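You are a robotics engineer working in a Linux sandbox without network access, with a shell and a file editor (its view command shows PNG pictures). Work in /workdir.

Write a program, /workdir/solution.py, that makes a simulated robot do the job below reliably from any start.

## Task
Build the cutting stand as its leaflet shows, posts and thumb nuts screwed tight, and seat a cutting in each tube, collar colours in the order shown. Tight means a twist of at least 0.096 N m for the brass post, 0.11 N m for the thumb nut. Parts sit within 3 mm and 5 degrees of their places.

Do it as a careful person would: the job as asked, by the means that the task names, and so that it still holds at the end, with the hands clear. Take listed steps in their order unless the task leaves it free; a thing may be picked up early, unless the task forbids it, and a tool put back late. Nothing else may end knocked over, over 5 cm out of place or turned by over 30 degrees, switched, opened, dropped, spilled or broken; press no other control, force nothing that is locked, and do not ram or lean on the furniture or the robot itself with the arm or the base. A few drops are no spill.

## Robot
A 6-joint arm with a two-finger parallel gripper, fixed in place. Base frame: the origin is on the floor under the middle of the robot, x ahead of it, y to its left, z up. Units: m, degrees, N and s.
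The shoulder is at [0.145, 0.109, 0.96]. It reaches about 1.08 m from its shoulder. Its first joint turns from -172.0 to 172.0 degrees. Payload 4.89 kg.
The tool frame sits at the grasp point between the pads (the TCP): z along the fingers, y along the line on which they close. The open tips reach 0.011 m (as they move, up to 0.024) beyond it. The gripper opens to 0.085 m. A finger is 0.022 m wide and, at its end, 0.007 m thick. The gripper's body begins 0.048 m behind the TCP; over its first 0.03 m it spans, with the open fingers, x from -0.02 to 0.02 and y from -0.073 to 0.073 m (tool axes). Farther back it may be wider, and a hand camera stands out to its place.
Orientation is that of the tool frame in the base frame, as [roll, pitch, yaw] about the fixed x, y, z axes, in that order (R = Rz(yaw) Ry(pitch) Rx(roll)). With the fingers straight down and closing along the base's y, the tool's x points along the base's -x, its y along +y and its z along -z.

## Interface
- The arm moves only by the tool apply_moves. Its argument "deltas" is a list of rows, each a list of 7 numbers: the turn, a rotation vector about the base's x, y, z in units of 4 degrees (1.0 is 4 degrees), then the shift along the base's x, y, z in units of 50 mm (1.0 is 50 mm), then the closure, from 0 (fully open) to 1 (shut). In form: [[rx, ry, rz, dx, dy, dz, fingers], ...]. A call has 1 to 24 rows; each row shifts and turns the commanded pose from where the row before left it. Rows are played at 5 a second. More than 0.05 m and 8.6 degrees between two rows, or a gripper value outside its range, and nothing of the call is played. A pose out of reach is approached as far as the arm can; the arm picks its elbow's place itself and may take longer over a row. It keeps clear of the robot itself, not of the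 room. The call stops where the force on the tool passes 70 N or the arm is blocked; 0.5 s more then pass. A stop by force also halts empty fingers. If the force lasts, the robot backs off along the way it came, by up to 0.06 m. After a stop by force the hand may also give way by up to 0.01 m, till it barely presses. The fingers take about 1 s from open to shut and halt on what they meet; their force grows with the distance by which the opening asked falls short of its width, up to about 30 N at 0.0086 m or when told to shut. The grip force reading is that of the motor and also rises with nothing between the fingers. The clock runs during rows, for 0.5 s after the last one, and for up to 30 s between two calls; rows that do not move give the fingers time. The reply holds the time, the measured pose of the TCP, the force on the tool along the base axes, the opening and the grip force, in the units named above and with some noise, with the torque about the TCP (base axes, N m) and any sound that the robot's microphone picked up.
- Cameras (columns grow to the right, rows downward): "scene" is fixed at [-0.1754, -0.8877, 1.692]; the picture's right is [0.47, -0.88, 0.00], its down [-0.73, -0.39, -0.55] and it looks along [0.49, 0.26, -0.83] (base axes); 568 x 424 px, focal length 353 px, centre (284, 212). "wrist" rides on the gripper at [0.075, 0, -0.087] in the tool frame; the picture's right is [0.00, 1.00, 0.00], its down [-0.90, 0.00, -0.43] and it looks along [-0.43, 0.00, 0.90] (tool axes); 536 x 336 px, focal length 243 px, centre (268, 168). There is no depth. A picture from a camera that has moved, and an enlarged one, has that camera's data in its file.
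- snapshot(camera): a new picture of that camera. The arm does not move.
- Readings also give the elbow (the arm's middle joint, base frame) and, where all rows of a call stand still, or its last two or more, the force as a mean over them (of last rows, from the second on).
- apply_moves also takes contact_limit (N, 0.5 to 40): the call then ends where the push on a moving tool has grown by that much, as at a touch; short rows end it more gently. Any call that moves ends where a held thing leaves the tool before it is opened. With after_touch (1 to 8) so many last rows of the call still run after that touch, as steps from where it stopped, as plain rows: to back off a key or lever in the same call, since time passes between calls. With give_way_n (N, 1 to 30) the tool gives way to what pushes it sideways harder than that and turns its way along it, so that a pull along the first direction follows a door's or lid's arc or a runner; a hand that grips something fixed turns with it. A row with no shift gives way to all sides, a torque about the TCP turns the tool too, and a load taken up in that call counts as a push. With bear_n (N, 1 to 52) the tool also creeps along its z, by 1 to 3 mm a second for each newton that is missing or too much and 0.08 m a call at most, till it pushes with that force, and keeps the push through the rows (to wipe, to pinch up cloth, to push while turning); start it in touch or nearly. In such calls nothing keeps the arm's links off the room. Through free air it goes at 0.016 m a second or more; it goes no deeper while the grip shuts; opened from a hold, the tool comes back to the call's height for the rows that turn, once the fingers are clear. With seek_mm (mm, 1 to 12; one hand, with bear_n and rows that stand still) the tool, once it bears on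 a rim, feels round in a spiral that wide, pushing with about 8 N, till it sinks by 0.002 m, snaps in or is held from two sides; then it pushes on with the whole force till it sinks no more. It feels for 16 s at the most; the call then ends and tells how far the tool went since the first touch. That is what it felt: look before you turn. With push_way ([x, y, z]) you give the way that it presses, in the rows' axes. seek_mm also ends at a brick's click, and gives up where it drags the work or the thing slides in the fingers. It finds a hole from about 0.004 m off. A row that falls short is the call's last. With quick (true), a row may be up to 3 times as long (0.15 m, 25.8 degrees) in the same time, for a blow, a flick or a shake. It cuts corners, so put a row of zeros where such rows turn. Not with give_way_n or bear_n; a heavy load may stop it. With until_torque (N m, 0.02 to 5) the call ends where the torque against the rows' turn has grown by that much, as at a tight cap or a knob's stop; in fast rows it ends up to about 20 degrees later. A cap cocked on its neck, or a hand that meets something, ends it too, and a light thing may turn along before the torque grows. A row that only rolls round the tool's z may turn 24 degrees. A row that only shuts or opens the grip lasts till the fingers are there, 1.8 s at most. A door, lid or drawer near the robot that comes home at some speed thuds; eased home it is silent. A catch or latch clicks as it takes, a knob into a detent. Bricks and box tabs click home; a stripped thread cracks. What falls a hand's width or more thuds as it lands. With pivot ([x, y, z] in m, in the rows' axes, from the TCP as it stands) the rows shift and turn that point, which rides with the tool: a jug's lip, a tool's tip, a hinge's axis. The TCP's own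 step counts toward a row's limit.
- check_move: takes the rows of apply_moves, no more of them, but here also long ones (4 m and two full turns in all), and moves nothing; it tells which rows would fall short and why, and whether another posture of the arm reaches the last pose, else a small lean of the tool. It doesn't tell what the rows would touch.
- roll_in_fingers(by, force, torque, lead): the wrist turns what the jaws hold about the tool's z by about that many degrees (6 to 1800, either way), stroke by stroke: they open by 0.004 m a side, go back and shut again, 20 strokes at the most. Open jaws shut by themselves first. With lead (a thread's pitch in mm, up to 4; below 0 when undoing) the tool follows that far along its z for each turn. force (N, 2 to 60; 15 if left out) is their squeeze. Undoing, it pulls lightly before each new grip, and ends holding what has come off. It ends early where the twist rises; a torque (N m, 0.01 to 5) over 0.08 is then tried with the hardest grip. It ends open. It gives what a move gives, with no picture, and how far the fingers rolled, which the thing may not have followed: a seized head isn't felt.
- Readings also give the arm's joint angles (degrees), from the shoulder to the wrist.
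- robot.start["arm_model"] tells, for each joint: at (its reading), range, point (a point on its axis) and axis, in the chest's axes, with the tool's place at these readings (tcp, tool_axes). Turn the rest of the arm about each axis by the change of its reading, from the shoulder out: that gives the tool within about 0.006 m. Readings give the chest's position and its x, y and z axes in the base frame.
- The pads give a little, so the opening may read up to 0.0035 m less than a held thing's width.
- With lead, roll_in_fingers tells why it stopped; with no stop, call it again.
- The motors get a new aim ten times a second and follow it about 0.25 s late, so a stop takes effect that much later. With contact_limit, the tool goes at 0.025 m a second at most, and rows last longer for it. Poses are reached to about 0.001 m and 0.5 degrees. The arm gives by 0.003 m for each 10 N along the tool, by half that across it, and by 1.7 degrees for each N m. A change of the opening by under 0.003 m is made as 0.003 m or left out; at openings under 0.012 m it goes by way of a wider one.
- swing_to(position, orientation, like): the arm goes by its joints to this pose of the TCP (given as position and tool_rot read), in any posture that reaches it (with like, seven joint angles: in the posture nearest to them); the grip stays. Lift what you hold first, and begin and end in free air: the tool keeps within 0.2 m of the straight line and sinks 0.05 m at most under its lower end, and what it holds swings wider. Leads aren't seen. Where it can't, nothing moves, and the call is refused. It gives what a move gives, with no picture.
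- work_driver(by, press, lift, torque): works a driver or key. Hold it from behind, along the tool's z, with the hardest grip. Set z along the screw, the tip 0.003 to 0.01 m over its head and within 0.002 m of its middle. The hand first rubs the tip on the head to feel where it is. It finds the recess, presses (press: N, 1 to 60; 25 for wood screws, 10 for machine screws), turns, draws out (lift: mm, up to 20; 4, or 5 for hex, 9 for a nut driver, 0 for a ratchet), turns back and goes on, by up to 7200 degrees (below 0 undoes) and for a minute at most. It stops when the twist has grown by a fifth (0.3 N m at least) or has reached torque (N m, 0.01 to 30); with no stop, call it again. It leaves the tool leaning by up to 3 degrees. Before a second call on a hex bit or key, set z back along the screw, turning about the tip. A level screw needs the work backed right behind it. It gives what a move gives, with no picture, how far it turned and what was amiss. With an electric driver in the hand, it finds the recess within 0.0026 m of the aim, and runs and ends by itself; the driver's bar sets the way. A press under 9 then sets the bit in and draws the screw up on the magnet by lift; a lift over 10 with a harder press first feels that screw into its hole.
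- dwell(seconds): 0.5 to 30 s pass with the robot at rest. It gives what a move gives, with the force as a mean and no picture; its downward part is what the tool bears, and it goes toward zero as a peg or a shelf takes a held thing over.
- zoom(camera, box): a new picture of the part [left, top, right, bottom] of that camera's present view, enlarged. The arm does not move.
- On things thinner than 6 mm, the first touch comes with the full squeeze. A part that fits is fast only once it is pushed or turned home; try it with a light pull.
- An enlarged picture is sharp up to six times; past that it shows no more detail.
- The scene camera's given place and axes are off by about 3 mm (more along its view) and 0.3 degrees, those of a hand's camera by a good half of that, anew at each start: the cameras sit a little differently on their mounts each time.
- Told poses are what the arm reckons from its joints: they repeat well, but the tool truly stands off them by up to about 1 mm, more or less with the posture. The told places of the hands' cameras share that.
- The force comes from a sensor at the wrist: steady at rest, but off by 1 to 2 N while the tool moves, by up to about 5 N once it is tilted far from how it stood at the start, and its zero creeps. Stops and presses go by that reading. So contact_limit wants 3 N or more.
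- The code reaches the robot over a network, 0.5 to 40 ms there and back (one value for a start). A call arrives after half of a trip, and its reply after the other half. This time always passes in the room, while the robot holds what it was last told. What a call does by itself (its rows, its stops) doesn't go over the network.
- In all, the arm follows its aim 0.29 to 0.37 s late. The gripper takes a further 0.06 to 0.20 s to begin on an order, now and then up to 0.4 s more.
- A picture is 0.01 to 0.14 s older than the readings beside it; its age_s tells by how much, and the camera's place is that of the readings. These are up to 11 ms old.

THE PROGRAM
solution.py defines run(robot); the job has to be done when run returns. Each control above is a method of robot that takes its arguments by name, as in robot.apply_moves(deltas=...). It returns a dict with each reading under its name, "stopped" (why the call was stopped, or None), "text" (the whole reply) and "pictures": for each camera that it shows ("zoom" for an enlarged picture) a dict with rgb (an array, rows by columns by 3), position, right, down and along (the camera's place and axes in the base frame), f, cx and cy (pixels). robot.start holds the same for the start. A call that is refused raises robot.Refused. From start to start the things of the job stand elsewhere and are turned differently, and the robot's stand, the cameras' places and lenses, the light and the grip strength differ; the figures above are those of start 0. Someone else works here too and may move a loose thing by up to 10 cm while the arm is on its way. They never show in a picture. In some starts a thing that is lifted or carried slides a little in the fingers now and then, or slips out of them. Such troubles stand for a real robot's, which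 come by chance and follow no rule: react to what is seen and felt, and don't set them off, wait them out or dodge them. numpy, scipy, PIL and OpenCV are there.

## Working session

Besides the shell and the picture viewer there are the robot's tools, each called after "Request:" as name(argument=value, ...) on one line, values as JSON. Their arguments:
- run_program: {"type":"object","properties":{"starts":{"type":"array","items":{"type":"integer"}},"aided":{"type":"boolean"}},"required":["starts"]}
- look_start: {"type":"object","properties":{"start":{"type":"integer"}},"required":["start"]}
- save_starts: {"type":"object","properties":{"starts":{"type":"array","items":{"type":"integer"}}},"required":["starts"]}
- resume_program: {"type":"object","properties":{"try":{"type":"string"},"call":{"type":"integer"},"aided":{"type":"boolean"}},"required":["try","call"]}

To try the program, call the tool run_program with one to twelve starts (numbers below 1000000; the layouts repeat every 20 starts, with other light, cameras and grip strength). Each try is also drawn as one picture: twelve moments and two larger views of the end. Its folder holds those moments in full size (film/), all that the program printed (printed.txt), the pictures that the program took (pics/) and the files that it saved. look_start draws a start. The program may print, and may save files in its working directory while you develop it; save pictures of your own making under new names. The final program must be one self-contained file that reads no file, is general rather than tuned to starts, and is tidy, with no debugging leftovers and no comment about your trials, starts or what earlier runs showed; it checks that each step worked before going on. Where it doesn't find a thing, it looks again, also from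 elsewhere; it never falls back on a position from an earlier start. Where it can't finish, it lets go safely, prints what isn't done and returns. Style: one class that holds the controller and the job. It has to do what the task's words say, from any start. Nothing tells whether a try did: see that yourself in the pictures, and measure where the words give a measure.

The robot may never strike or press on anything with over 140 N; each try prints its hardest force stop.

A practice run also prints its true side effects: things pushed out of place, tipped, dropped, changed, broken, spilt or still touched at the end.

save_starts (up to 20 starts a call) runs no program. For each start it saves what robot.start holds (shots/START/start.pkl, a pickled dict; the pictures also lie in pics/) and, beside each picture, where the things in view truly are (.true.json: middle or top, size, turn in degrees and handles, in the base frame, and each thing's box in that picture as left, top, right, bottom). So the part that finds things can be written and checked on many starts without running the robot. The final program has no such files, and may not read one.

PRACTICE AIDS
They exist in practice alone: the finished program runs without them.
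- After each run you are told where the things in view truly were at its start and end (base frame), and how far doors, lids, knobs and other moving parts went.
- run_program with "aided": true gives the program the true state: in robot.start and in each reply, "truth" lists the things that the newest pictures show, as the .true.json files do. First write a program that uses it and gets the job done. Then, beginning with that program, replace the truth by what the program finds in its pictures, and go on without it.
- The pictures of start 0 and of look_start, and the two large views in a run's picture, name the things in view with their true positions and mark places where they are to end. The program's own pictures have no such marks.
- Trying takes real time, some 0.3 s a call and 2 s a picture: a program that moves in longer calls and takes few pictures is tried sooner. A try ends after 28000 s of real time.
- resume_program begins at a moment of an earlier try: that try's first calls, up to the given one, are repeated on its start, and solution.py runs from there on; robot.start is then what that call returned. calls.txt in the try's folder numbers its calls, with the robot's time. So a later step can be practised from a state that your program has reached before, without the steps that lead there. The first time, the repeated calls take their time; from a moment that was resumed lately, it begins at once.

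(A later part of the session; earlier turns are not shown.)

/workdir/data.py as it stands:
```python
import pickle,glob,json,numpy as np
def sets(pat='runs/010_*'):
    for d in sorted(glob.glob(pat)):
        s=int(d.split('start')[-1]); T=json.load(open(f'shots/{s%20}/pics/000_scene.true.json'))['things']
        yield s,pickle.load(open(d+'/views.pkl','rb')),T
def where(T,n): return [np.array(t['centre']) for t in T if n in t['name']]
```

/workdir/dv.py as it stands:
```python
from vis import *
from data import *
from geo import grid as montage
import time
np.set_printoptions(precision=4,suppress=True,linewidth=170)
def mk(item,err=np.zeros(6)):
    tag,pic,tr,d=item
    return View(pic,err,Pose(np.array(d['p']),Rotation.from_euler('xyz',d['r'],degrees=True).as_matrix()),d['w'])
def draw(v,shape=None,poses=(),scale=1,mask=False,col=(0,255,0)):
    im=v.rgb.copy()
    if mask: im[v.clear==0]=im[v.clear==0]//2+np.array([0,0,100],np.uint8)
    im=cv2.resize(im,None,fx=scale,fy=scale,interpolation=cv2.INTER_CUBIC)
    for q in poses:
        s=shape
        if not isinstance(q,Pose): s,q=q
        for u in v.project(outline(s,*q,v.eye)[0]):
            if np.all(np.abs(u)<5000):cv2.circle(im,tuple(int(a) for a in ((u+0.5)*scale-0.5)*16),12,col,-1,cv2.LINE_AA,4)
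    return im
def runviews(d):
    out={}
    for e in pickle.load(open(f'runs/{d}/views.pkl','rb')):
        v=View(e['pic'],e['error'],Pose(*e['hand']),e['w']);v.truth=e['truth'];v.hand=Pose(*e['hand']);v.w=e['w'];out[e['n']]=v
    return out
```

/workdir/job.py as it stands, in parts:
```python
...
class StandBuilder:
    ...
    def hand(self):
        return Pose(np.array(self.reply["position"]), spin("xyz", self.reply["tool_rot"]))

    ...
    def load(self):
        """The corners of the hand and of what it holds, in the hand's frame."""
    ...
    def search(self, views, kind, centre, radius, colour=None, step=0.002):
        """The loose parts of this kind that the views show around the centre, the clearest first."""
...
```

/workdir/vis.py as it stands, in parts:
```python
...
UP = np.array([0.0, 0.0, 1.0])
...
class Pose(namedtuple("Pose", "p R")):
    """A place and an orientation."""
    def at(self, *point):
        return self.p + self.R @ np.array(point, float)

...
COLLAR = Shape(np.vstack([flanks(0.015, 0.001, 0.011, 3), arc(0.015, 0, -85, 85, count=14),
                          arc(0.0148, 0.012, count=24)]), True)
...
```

```bash
cd /workdir && grep -v -E "stock|zoom \{" runs/011_start20/log.txt | sed -n 14,30p | cut -c1-300; sed -n 74,86p runs/011_start20/calls.txt | cut -c1-160; grep -h "^   !" runs/012_*/log.txt | grep -v roll_in | sed -E 's/^   ! [0-9]+ //; s/\}.*//; s/row [0-9]+/row N/; s/\[.*\]//' | sort | uniq -c | sort -rn | cut -c1-200; python - <<'E'
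import json
T=json.load(open('/workdir/shots/0/pics/000_scene.true.json'))
print(T.keys())
for t in T['things']: print({k:v for k,v in t.items() if k not in('box',)})
E
```

```text
66 102.1 over post 0.806 [ 0.2052 -0.8802  0.7715] yaw 0.0 tilt 0.0 ERR [ 0.2  0.8 -2. ] tyaw -135.0 ttilt 0
78 115.2 grip post 0.018 31.700 [0.2, -0.2, 0.4]
79 115.2 held0 post 0.827 [ 0.2051 -0.8806  0.7711] yaw -80.9 tilt 0.3 ERR [ 0.2  0.6 -3.4] tyaw -135.0 ttilt 0 TRUEIN [-1.1 -0.9 14.7] NOM [-0.2 -0.2 18. ] w 0.0177
81 116.5 held1 post 0.808 [ 0.2053 -0.8806  0.8014] yaw -80.9 tilt 0.0 ERR [ 0.3  0.5 -3.1] tyaw -135.0 ttilt 0 TRUEIN [-1.  -0.6 15.2] NOM [-0.2 -0.2 18. ] w 0.0177
   ! 82 apply_moves {'stopped': 'stopped in row 11: the held thing left the tool; the commanded pose is now the measured one', 'heard': 'thud', 'stopped in row 11': 'the held thing left the tool; the commanded pose is now the measured one'}  [0.3841, -0.7183, 0.999] [0.3, -0.1, 0.5] 0.0
Traceback (most recent call last):
  File "solution.py", line 933, in run
    b.build()
    ~~~~~~~^^
  File "solution.py", line 872, in build
    self.mount_part(POSTS, x)
    ~~~~~~~~~~~~~~~^^^^^^^^^^
  File "solution.py", line 846, in mount_part
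    if not self.insert(kind, x):
           ~~~~~~~~~~~^^^^^^^^^
  File "solution.py", line 798, in insert
    self.check_stand()
74 111.3 s apply_moves
75 112.1 s apply_moves
76 113.0 s apply_moves
77 113.8 s apply_moves
78 115.2 s apply_moves
79 115.2 s zoom
80 116.5 s apply_moves
81 116.5 s zoom
82 119.2 s apply_moves
      7 apply_moves {'stopped': 'stopped in row N: it sank and bears again, or is held from t', 'the tool went since the first touch': ''
      4 apply_moves {'stopped': 'stopped in row N: the held thing left the tool; the commande'
      2 apply_moves {'the tool went since the first touch': ''
      1 apply_moves {'stopped': 'stopped in row N: the held thing left the tool; the commande', 'heard': 'thud'
      1 apply_moves {'out of reach, approached as far as the arm can': "row N (row 11: the arm would meet the robot's body; short b"
dict_keys(['time_s', 'things'])
{'name': 'stand base', 'centre': [0.382, -0.711, 0.767], 'size': [0.31, 0.075, 0.034], 'yaw': -134.0, 'tilt': 0, 'foot_top_z': [0.75, 0.784]}
{'name': 'tube rail', 'centre': [0.074, -0.941, 0.788], 'size': [0.31, 0.044, 0.012], 'yaw': -45.0, 'tilt': 0, 'foot_top_z': [0.782, 0.794]}
{'name': 'glass tube', 'centre': [0.44, -0.412, 0.826], 'size': [0.027, 0.027, 0.105], 'yaw': -135.0, 'tilt': 0, 'foot_top_z': [0.774, 0.879]}
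{'name': 'pothos cutting', 'centre': [0.65, -0.464, 0.844], 'size': [0.03, 0.051, 0.121], 'yaw': -45.0, 'tilt': 0, 'foot_top_z': [0.783, 0.904]}
{'name': 'glass tube', 'centre': [0.484, -0.455, 0.826], 'size': [0.027, 0.027, 0.105], 'yaw': -135.0, 'tilt': 0, 'foot_top_z': [0.774, 0.879]}
{'name': 'inch plant cutting', 'centre': [0.518, -0.333, 0.843], 'size': [0.03, 0.06, 0.12], 'yaw': -45.0, 'tilt': 0, 'foot_top_z': [0.783, 0.903]}
{'name': 'glass tube', 'centre': [0.528, -0.499, 0.826], 'size': [0.027, 0.027, 0.105], 'yaw': -135.0, 'tilt': 0, 'foot_top_z': [0.774, 0.879]}
{'name': 'mint cutting', 'centre': [0.694, -0.508, 0.839], 'size': [0.03, 0.046, 0.112], 'yaw': -45.0, 'tilt': 0, 'foot_top_z': [0.783, 0.895]}
{'name': 'glass tube', 'centre': [0.572, -0.543, 0.826], 'size': [0.027, 0.027, 0.105], 'yaw': -135.0, 'tilt': 0, 'foot_top_z': [0.774, 0.879]}
{'name': 'coleus cutting', 'centre': [0.562, -0.377, 0.842], 'size': [0.03, 0.057, 0.118], 'yaw': -45.0, 'tilt': 0, 'foot_top_z': [0.783, 0.901]}
{'name': 'glass tube', 'centre': [0.616, -0.586, 0.826], 'size': [0.027, 0.027, 0.105], 'yaw': -135.0, 'tilt': 0, 'foot_top_z': [0.774, 0.879]}
{'name': 'pilea cutting', 'centre': [0.608, -0.419, 0.84], 'size': [0.03, 0.041, 0.114], 'yaw': -45.0, 'tilt': 0, 'foot_top_z': [0.783, 0.897]}
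{'name': 'brass post', 'centre': [0.141, -0.817, 0.819], 'size': [0.018, 0.018, 0.091], 'yaw': -135.0, 'tilt': 0, 'foot_top_z': [0.774, 0.865]}
{'name': 'brass post', 'centre': [0.205, -0.881, 0.819], 'size': [0.018, 0.018, 0.091], 'yaw': -135.0, 'tilt': 0, 'foot_top_z': [0.774, 0.865]}
{'name': 'thumb nut', 'centre': [0.069, -0.826, 0.782], 'size': [0.026, 0.026, 0.016], 'yaw': -135.0, 'tilt': 0, 'foot_top_z': [0.774, 0.79]}
{'name': 'thumb nut', 'centre': [0.133, -0.889, 0.782], 'size': [0.026, 0.026, 0.016], 'yaw': -135.0, 'tilt': 0, 'foot_top_z': [0.774, 0.79]}
```

View /workdir/runs/011_start20/film.png

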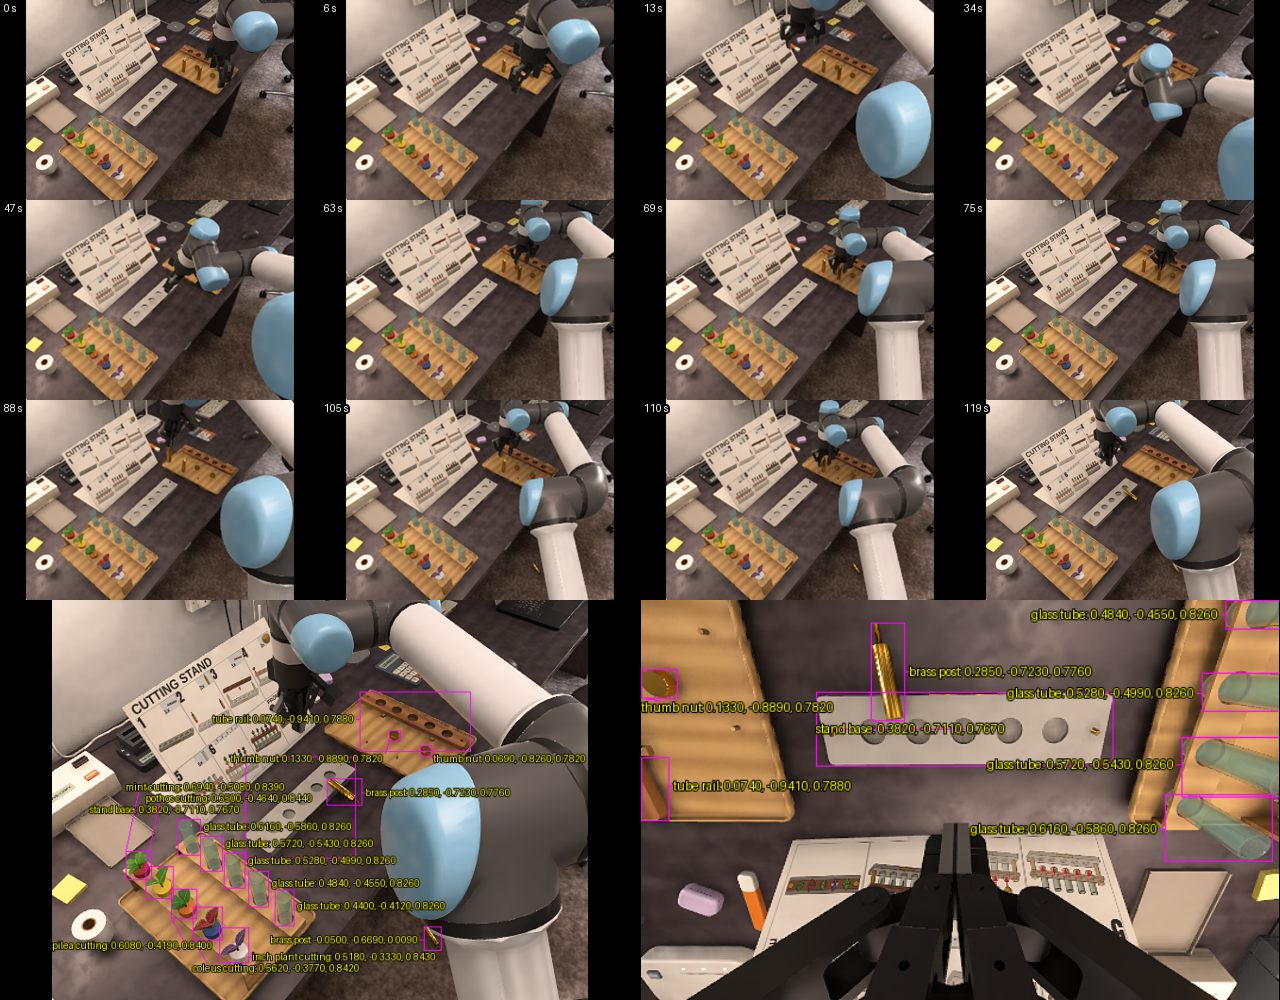

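```bash
cd /workdir && for d in runs/012_*; do echo $d; grep -B4 "sought" $d/log.txt | grep -E "held3|lowered|sought|pushed" | sed -E 's/yaw [-0-9.]+ //' | cut -c1-210; done; cat > q1.py <<'E'
from dv import *
V=runviews('012_start59')
ns=sorted(V)[-4:]
ims=[draw(V[n]) for n in ns]
import re
L=open('runs/012_start44/log.txt').read().split('\n')
V=runviews('012_start44')
ns=[int(l.split()[0]) for l in L if re.search('held3|placed',l)][:12]
ims+=[draw(V[n]) for n in ns[:2]+ns[4:]][:8]
montage(ims,3,'view/q1.png')
E
python q1.py
```

```text
runs/012_start41
75 224.7 held3 post 0.744 [ 0.3798 -0.81    0.7916] tilt 0.7 ERR [0.3 1.1 1.1] tyaw 150.0 ttilt 0 TRUEIN [-0.1 -0.2 16.8] NOM [ 0.2  0.1 18.8] w 0.0175
76 226.2 lowered post [ 0.0004 -0.0004  0.0093] [0.1, -0.5, -0.9]
77 231.1 sought post [ 0.0005 -0.0006  0.0038] [-0.1, -0.1, 1.9]
154 597.2 held3 thumb nut 0.772 [ 0.3752 -0.8111  0.867 ] tilt 0.5 ERR [-0.8  1.  -2. ] tyaw 154.0 ttilt 0 TRUEIN [-1.   0.3 17.9] NOM [ 0.   0.  19.7] w 0.0256
155 598.5 lowered thumb nut [-0.0008 -0.0003  0.0092] [-0.4, -0.2, 1.2]
156 607.1 sought thumb nut [ 0.0016 -0.0006  0.0053] [0.9, -0.9, 1.7]
runs/012_start42
runs/012_start43
52 80.5 held3 post 0.811 [ 0.3641 -0.7395  0.7874] tilt 0.5 ERR [ 0.5  1.5 -3.1] tyaw -35.0 ttilt 0 TRUEIN [-0.8  0.4 16.8] NOM [ 0.3  0.2 18.8] w 0.018
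53 81.7 lowered post [0.0005 0.0002 0.012 ] [0.4, -0.3, 1.3]
54 85.9 sought post [ 0.0001 -0.0018  0.0036] [-0.5, 0.2, 0.9]
83 229.3 held3 post 0.794 [ 0.2997 -0.4663  0.7889] tilt 0.3 ERR [-0.2  0.5 -1.6] tyaw 140.0 ttilt 0 TRUEIN [-1.3  0.1 17.3] NOM [ 0.6 -0.2 19.2] w 0.0177
84 230.7 lowered post [ 0.0003 -0.0002  0.0118] [-0.4, -0.1, 1.1]
85 235.6 sought post [ 0.0006 -0.001   0.0035] [0.3, 0.1, 1.7]
165 611.6 held3 thumb nut 0.713 [ 0.2982 -0.4669  0.8681] tilt 0.5 ERR [ 0.2 -0.  -1.9] tyaw 147.0 ttilt 0 TRUEIN [-0.8 -0.4 17.6] NOM [ 0.7 -0.  19.7] w 0.026
166 612.9 lowered thumb nut [-0.0006  0.0005  0.0089] [-1.0, -1.1, 1.0]
167 619.4 sought thumb nut [0.002  0.0004 0.0053] [0.0, -0.2, 1.0]
runs/012_start44
104 350.2 held3 rail 0.786 [ 0.4199 -0.6959  0.8811] tilt 0.2 ERR [ 0.9 -1.9 -0.9] tyaw -136.0 ttilt 0 TRUEIN [ 1.6 -0.8 13.4] NOM [ 0.5  0.  14.1] w 0.0439
105 352.1 lowered rail [-0.     -0.0006  0.0103] [-0.7, -0.7, 0.7]
106 353.3 pushed rail [-0.0001 -0.0003  0.0103] [-0.5, -0.8, 0.5]
107 358.9 sought rail [-0.0018  0.0001 -0.0008] [-0.3, -1.2, 0.6]
155 576.3 held3 thumb nut 0.808 [ 0.3183 -0.7944  0.8687] tilt 0.3 ERR [ 0.3 -1.5 -1.3] tyaw -103.0 ttilt 0 TRUEIN [-0.3  0.9 18.6] NOM [ 0.3 -0.  20. ] w 0.0256
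156 577.7 lowered thumb nut [ 0.0005 -0.0002  0.0085] [-0.4, -0.7, 0.5]
157 594.9 sought thumb nut [-0.0013 -0.0004  0.004 ] [8.8, 2.3, 8.6]
runs/012_start45
331 986.5 held3 cutting 0.467 [ 0.2071 -0.6758  0.9377] tilt 5.2 ERR [ 0.1  2.8 -1.3] tyaw 175.0 ttilt 0 TRUEIN [-2.1 -0.5 33.6] NOM [ 0.  -0.  33.6] w 0.0252
332 990.2 lowered cutting [-0.0001 -0.0003  0.0041] [-0.9, 0.2, 1.4]
333 991.5 pushed cutting [-0.     -0.0007  0.0031] [0.1, -0.6, 1.4]
334 1009.3 sought cutting [ 0.0057 -0.0065 -0.0013] [-1.7, -0.1, 9.8]
runs/012_start47
128 405.8 held3 thumb nut 0.941 [ 0.5616 -0.5514  0.8682] tilt 0.4 ERR [ 0.6  0.7 -0.8] tyaw -102.0 ttilt 0 TRUEIN [-0.4  0.2 18.8] NOM [ 0.1  0.  19.7] w 0.0256
129 407.1 lowered thumb nut [0.0002 0.0003 0.0091] [0.0, 0.4, 1.7]
130 415.0 sought thumb nut [-0.0016 -0.0007  0.0059] [-0.6, -0.4, 1.0]
runs/012_start48
runs/012_start59
```

View /workdir/view/q1.png

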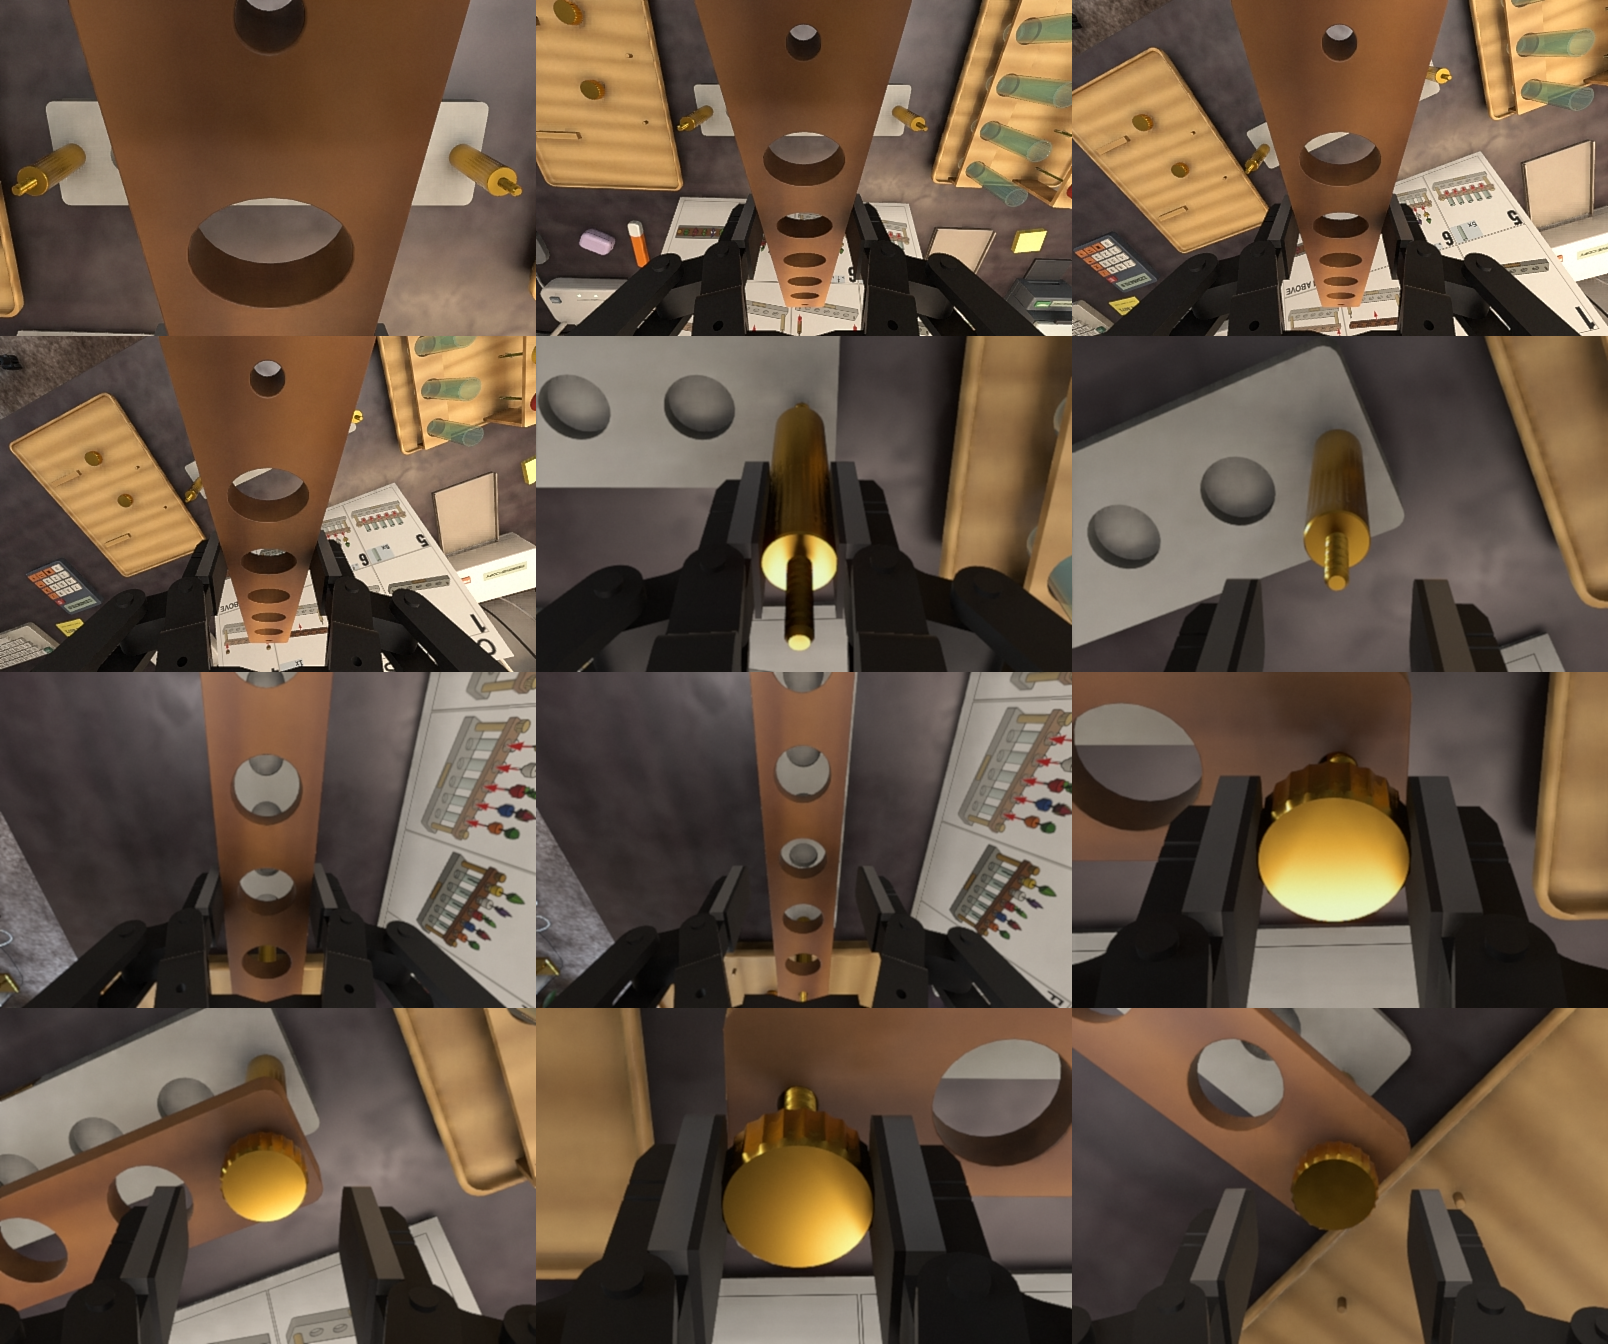

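```bash
cd /workdir && grep -E "^3[1-6][0-9] |! 3[1-6][0-9] " runs/012_start45/log.txt | grep -v stock | sed -E 's/yaw [-0-9.]+ //' | cut -c1-200 | head -16; for d in runs/012_*; do grep -E "rolled|twist" $d/log.txt | sed -E "s/^[0-9]+ [0-9.]+ //; s/thumb //; s/degrees.*None//; s/the twist.*\[/T[/" | cut -c1-70 | tr '\n' '|' | cut -c1-700; echo; done | head -4; cat > q1.py <<'E'
from dv import *
V=runviews('012_start45')
ns=[n for n in sorted(V) if 310<n<365][:12]
print(ns)
ims=[draw(V[n]) for n in ns]
montage(ims,3,'view/q1.png')
E
python q1.py
```

```text
312 962.5 placed cutting 0.760 [ 0.1566 -0.6751  0.8677] tilt 0.0 ERR [-0.4  0.9 -3.3] tyaw -180.0 ttilt 0
314 967.2 close cutting 0.670 [ 0.3828 -0.2916  0.8477] tilt 0.0 ERR [-1.2 -1.6 -2.3] tyaw -42.0 ttilt 0
316 968.9 over cutting 0.780 [ 0.3824 -0.2918  0.8477] tilt 0.0 ERR [-1.6 -1.8 -2.3] tyaw -42.0 ttilt 0
321 976.2 grip cutting 0.025 2.800 [0.0, 0.1, 4.3]
322 976.2 held0 cutting 0.328 [ 0.3821 -0.2913  0.8463] tilt 4.8 ERR [-2.2 -1.8 -3.7] tyaw -42.0 ttilt 0 TRUEIN [-2.3 -0.3 32.7] NOM [ 0.  -0.  33.6] w 0.0252
324 978.1 held1 cutting 0.521 [ 0.3813 -0.2907  0.9762] tilt 1.2 ERR [-1.8 -0.8 -2.8] tyaw -42.0 ttilt 0 TRUEIN [-1.7  0.2 32.7] NOM [ 0.  -0.  33.6] w 0.0252
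326 983.0 stand 0.659 [ 0.2572 -0.6764  0.7707] tilt 0.0 ERR [-0.8 -0.4 -1.3] tyaw 0.0 ttilt 0
327 983.0 held2 cutting 0.391 [ 0.2581 -0.6811  0.9938] tilt 0.3 ERR [ 0.  -2.1 -7.2] tyaw 175.0 ttilt 0 TRUEIN [-1.9  0.2 33.5] NOM [ 0.  -0.  33.6] w 0.0252
331 986.5 held3 cutting 0.467 [ 0.2071 -0.6758  0.9377] tilt 5.2 ERR [ 0.1  2.8 -1.3] tyaw 175.0 ttilt 0 TRUEIN [-2.1 -0.5 33.6] NOM [ 0.  -0.  33.6] w 0.0252
332 990.2 lowered cutting [-0.0001 -0.0003  0.0041] [-0.9, 0.2, 1.4]
333 991.5 pushed cutting [-0.     -0.0007  0.0031] [0.1, -0.6, 1.4]
   ! 334 apply_moves {'the tool went since the first touch': '[0.0055, -0.0059, -0.0031]'}  [0.2128, -0.6828, 0.893] [-1.7, -0.1, 9.8] 0.0244
334 1009.3 sought cutting [ 0.0057 -0.0065 -0.0013] [-1.7, -0.1, 9.8]
337 1012.5 placed cutting 0.681 [ 0.2074 -0.6755  0.8677] tilt 0.0 ERR [ 0.4  1.5 -2.3] tyaw 167.0 ttilt 0
339 1017.3 close cutting 0.489 [ 0.5643 -0.4601  0.8477] tilt 0.0 ERR [-3.7 -3.1  1.7] tyaw -42.0 ttilt 0
341 1019.1 over cutting 0.741 [ 0.5663 -0.4579  0.8477] tilt 0.0 ERR [-1.7 -0.9  1.7] tyaw -42.0 ttilt 0
rolled post 980.000 None [ 0.001  -0.0006  0.0659]|   ! 51 roll_in_fingers {'stopped': 'T[0.5, 0.0, 0.5] 0.0279|rolled post 460.000 T[ 0.0007 -0.0001  0.0659]|twist post [0.14, 0.31]|rolled post 970.000 None [-0.0003 -0.0002  0.0657]|   ! 79 roll_in_fingers {'stopped': 'T[-0.2, -0.6, 0.9] 0.0279|rolled post 460.000 T[ 0.     -0.0004  0.065 ]|twist post [0.17]|rolled nut 980.000 None [0.0013 0.0008 0.0328]|rolled nut 900.000 None [0.0016 0.     0.03  ]|   ! 129 roll_in_fingers {'stopped': 'T[0.5, 0.2, 0.7] 0.0384|rolled nut 280.000 T[ 0.0015 -0.0001  0.0297]|twist nut [0.14, 0.34]|rolled nut 970.000 None [ 0.0022 -0.0002  0.0312]|rolled nut 900.000 None [ 0.0022 -0.0005  0.0286]|   ! 159 roll

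rolled post 1090.000 None [-0.0005  0.0002  0.0665]|   ! 65 roll_in_fingers {'stopped': 'T[0.8, -0.6, 0.3] 0.0281|rolled post 303.000 T[-0.0016  0.      0.0655]|twist post [0.18]|rolled post 1100.000 None [-0.0004 -0.0001  0.0661]|   ! 91 roll_in_fingers {'stopped': 'T[0.5, -0.1, 0.3] 0.0281|rolled post 303.000 T[-0.0006 -0.0001  0.0652]|twist post [0.17]|rolled nut 1090.000 None [-0.0008 -0.0004  0.0299]|rolled nut 900.000 None [-0.0013  0.0001  0.0278]|   ! 144 roll_in_fingers {'stopped': 'T[0.7, -0.2, 0.5] 0.0383|rolled nut 127.000 T[-0.0012  0.0001  0.0267]|twist nut [0.15]|rolled nut 1100.000 None [-0.0007  0.0002  0.0332]|rolled nut 900.000 None [-0.0007  0.      0.0316]|   ! 185 roll_

[312, 314, 316, 322, 324, 326, 327, 331, 337, 339, 341, 347]
```

View /workdir/view/q1.png

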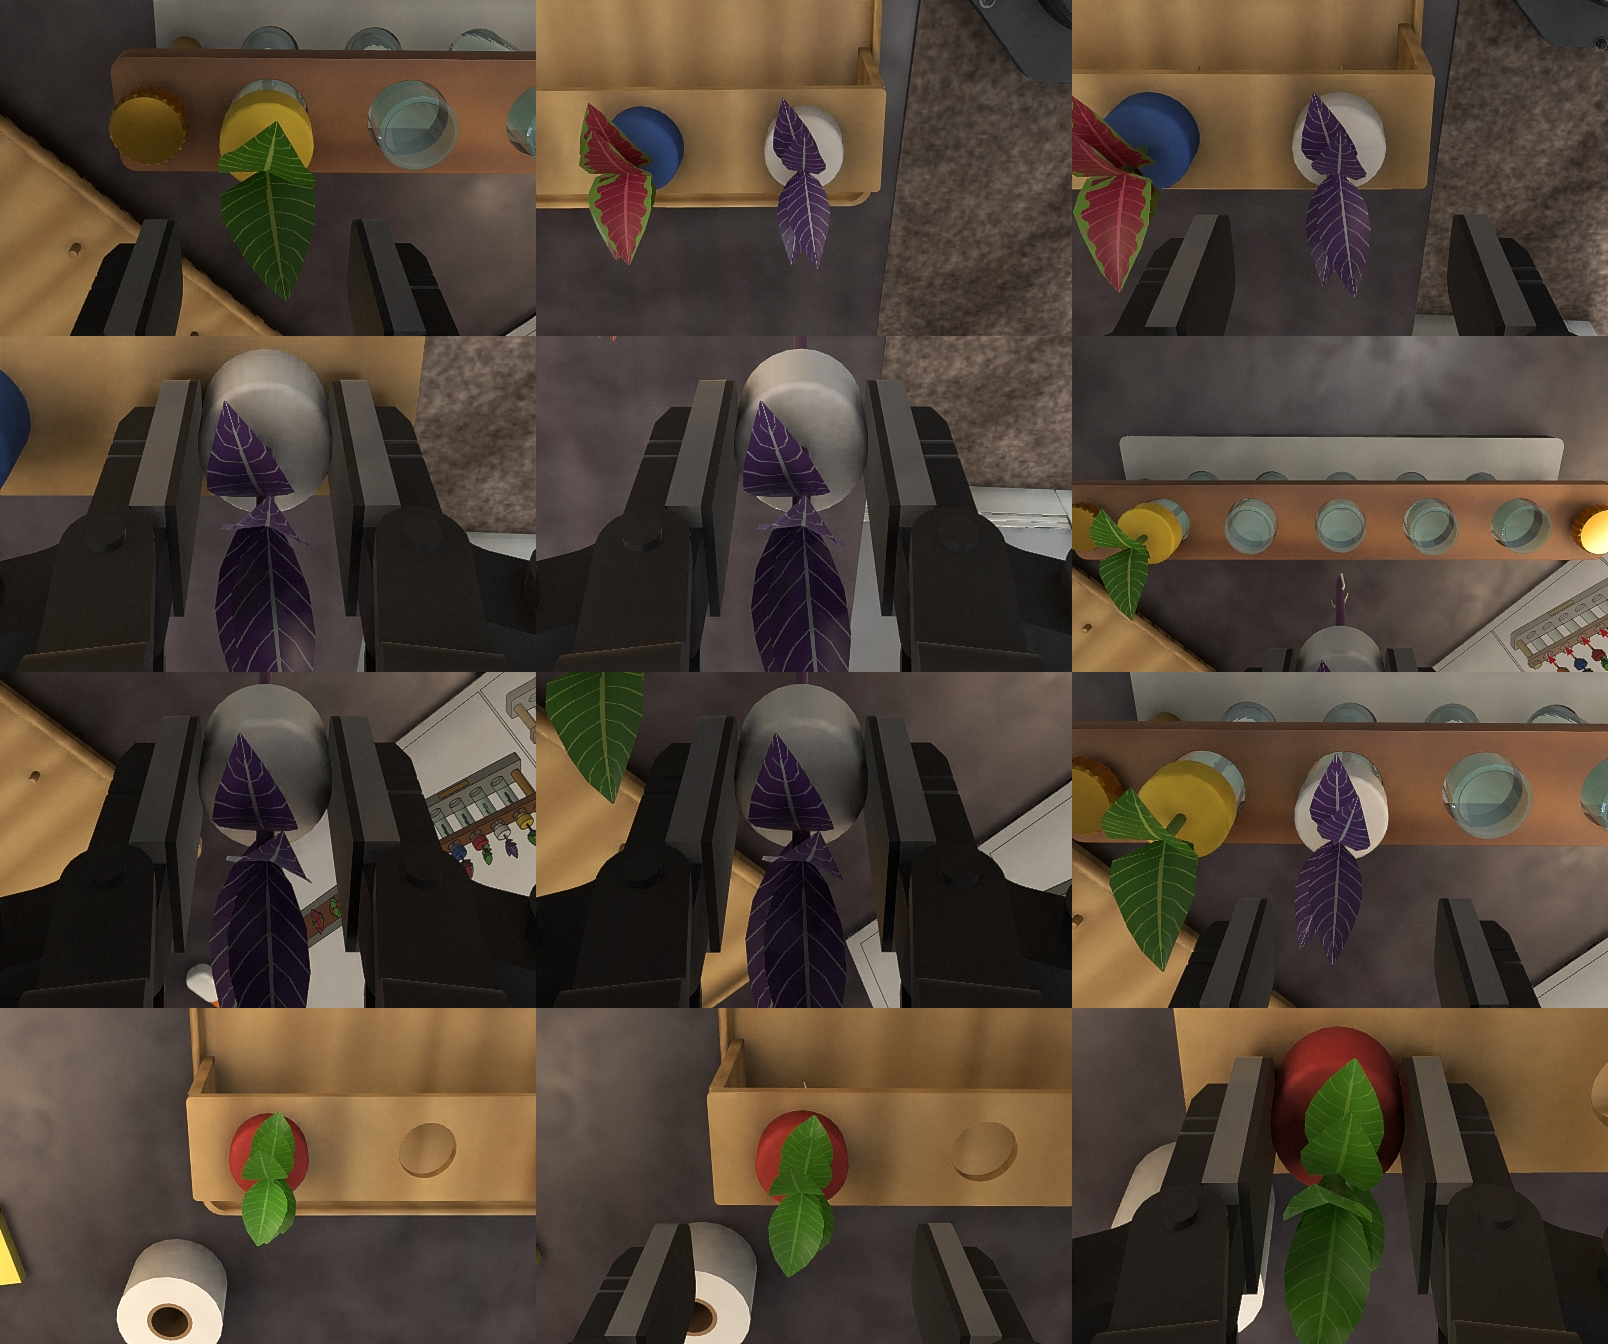

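```bash
cd /workdir && cat > q2.py <<'E'
from dv import *
import re
def held_sets(pat,kind='cutting'):
    for d in sorted(glob.glob(pat)):
        V=runviews(d.split('/')[-1])
        for l in open(d+'/log.txt'):
            m=re.match(r'(\d+) \S+ (held\d) (thumb nut|\w+) (\S+).*ttilt (\S+) TRUEIN \[(.*?)\] NOM \[(.*?)\] w (\S+)',l)
            if m and m[3]==kind:
                yield d[-2:],int(m[1]),m[2],V[int(m[1])],np.array(m[6].split(),float),np.array(m[7].split(),float)
if __name__=='__main__':
    S=list(held_sets('runs/012_start4[17]'))
    ims=[]
    for d,n,tag,v,t,nom in S:
        if tag=='held0': n0=nom
        if tag=='held1':
            p=Pose(v.hand.at(*(n0/1000))+0.007*UP,np.eye(3))
            ims.append(draw(v,COLLAR,[p],2)[:480,300:780])
    montage(ims[:8],4,'view/q1.png')
E
python q2.py
```

```text
(no output)
```

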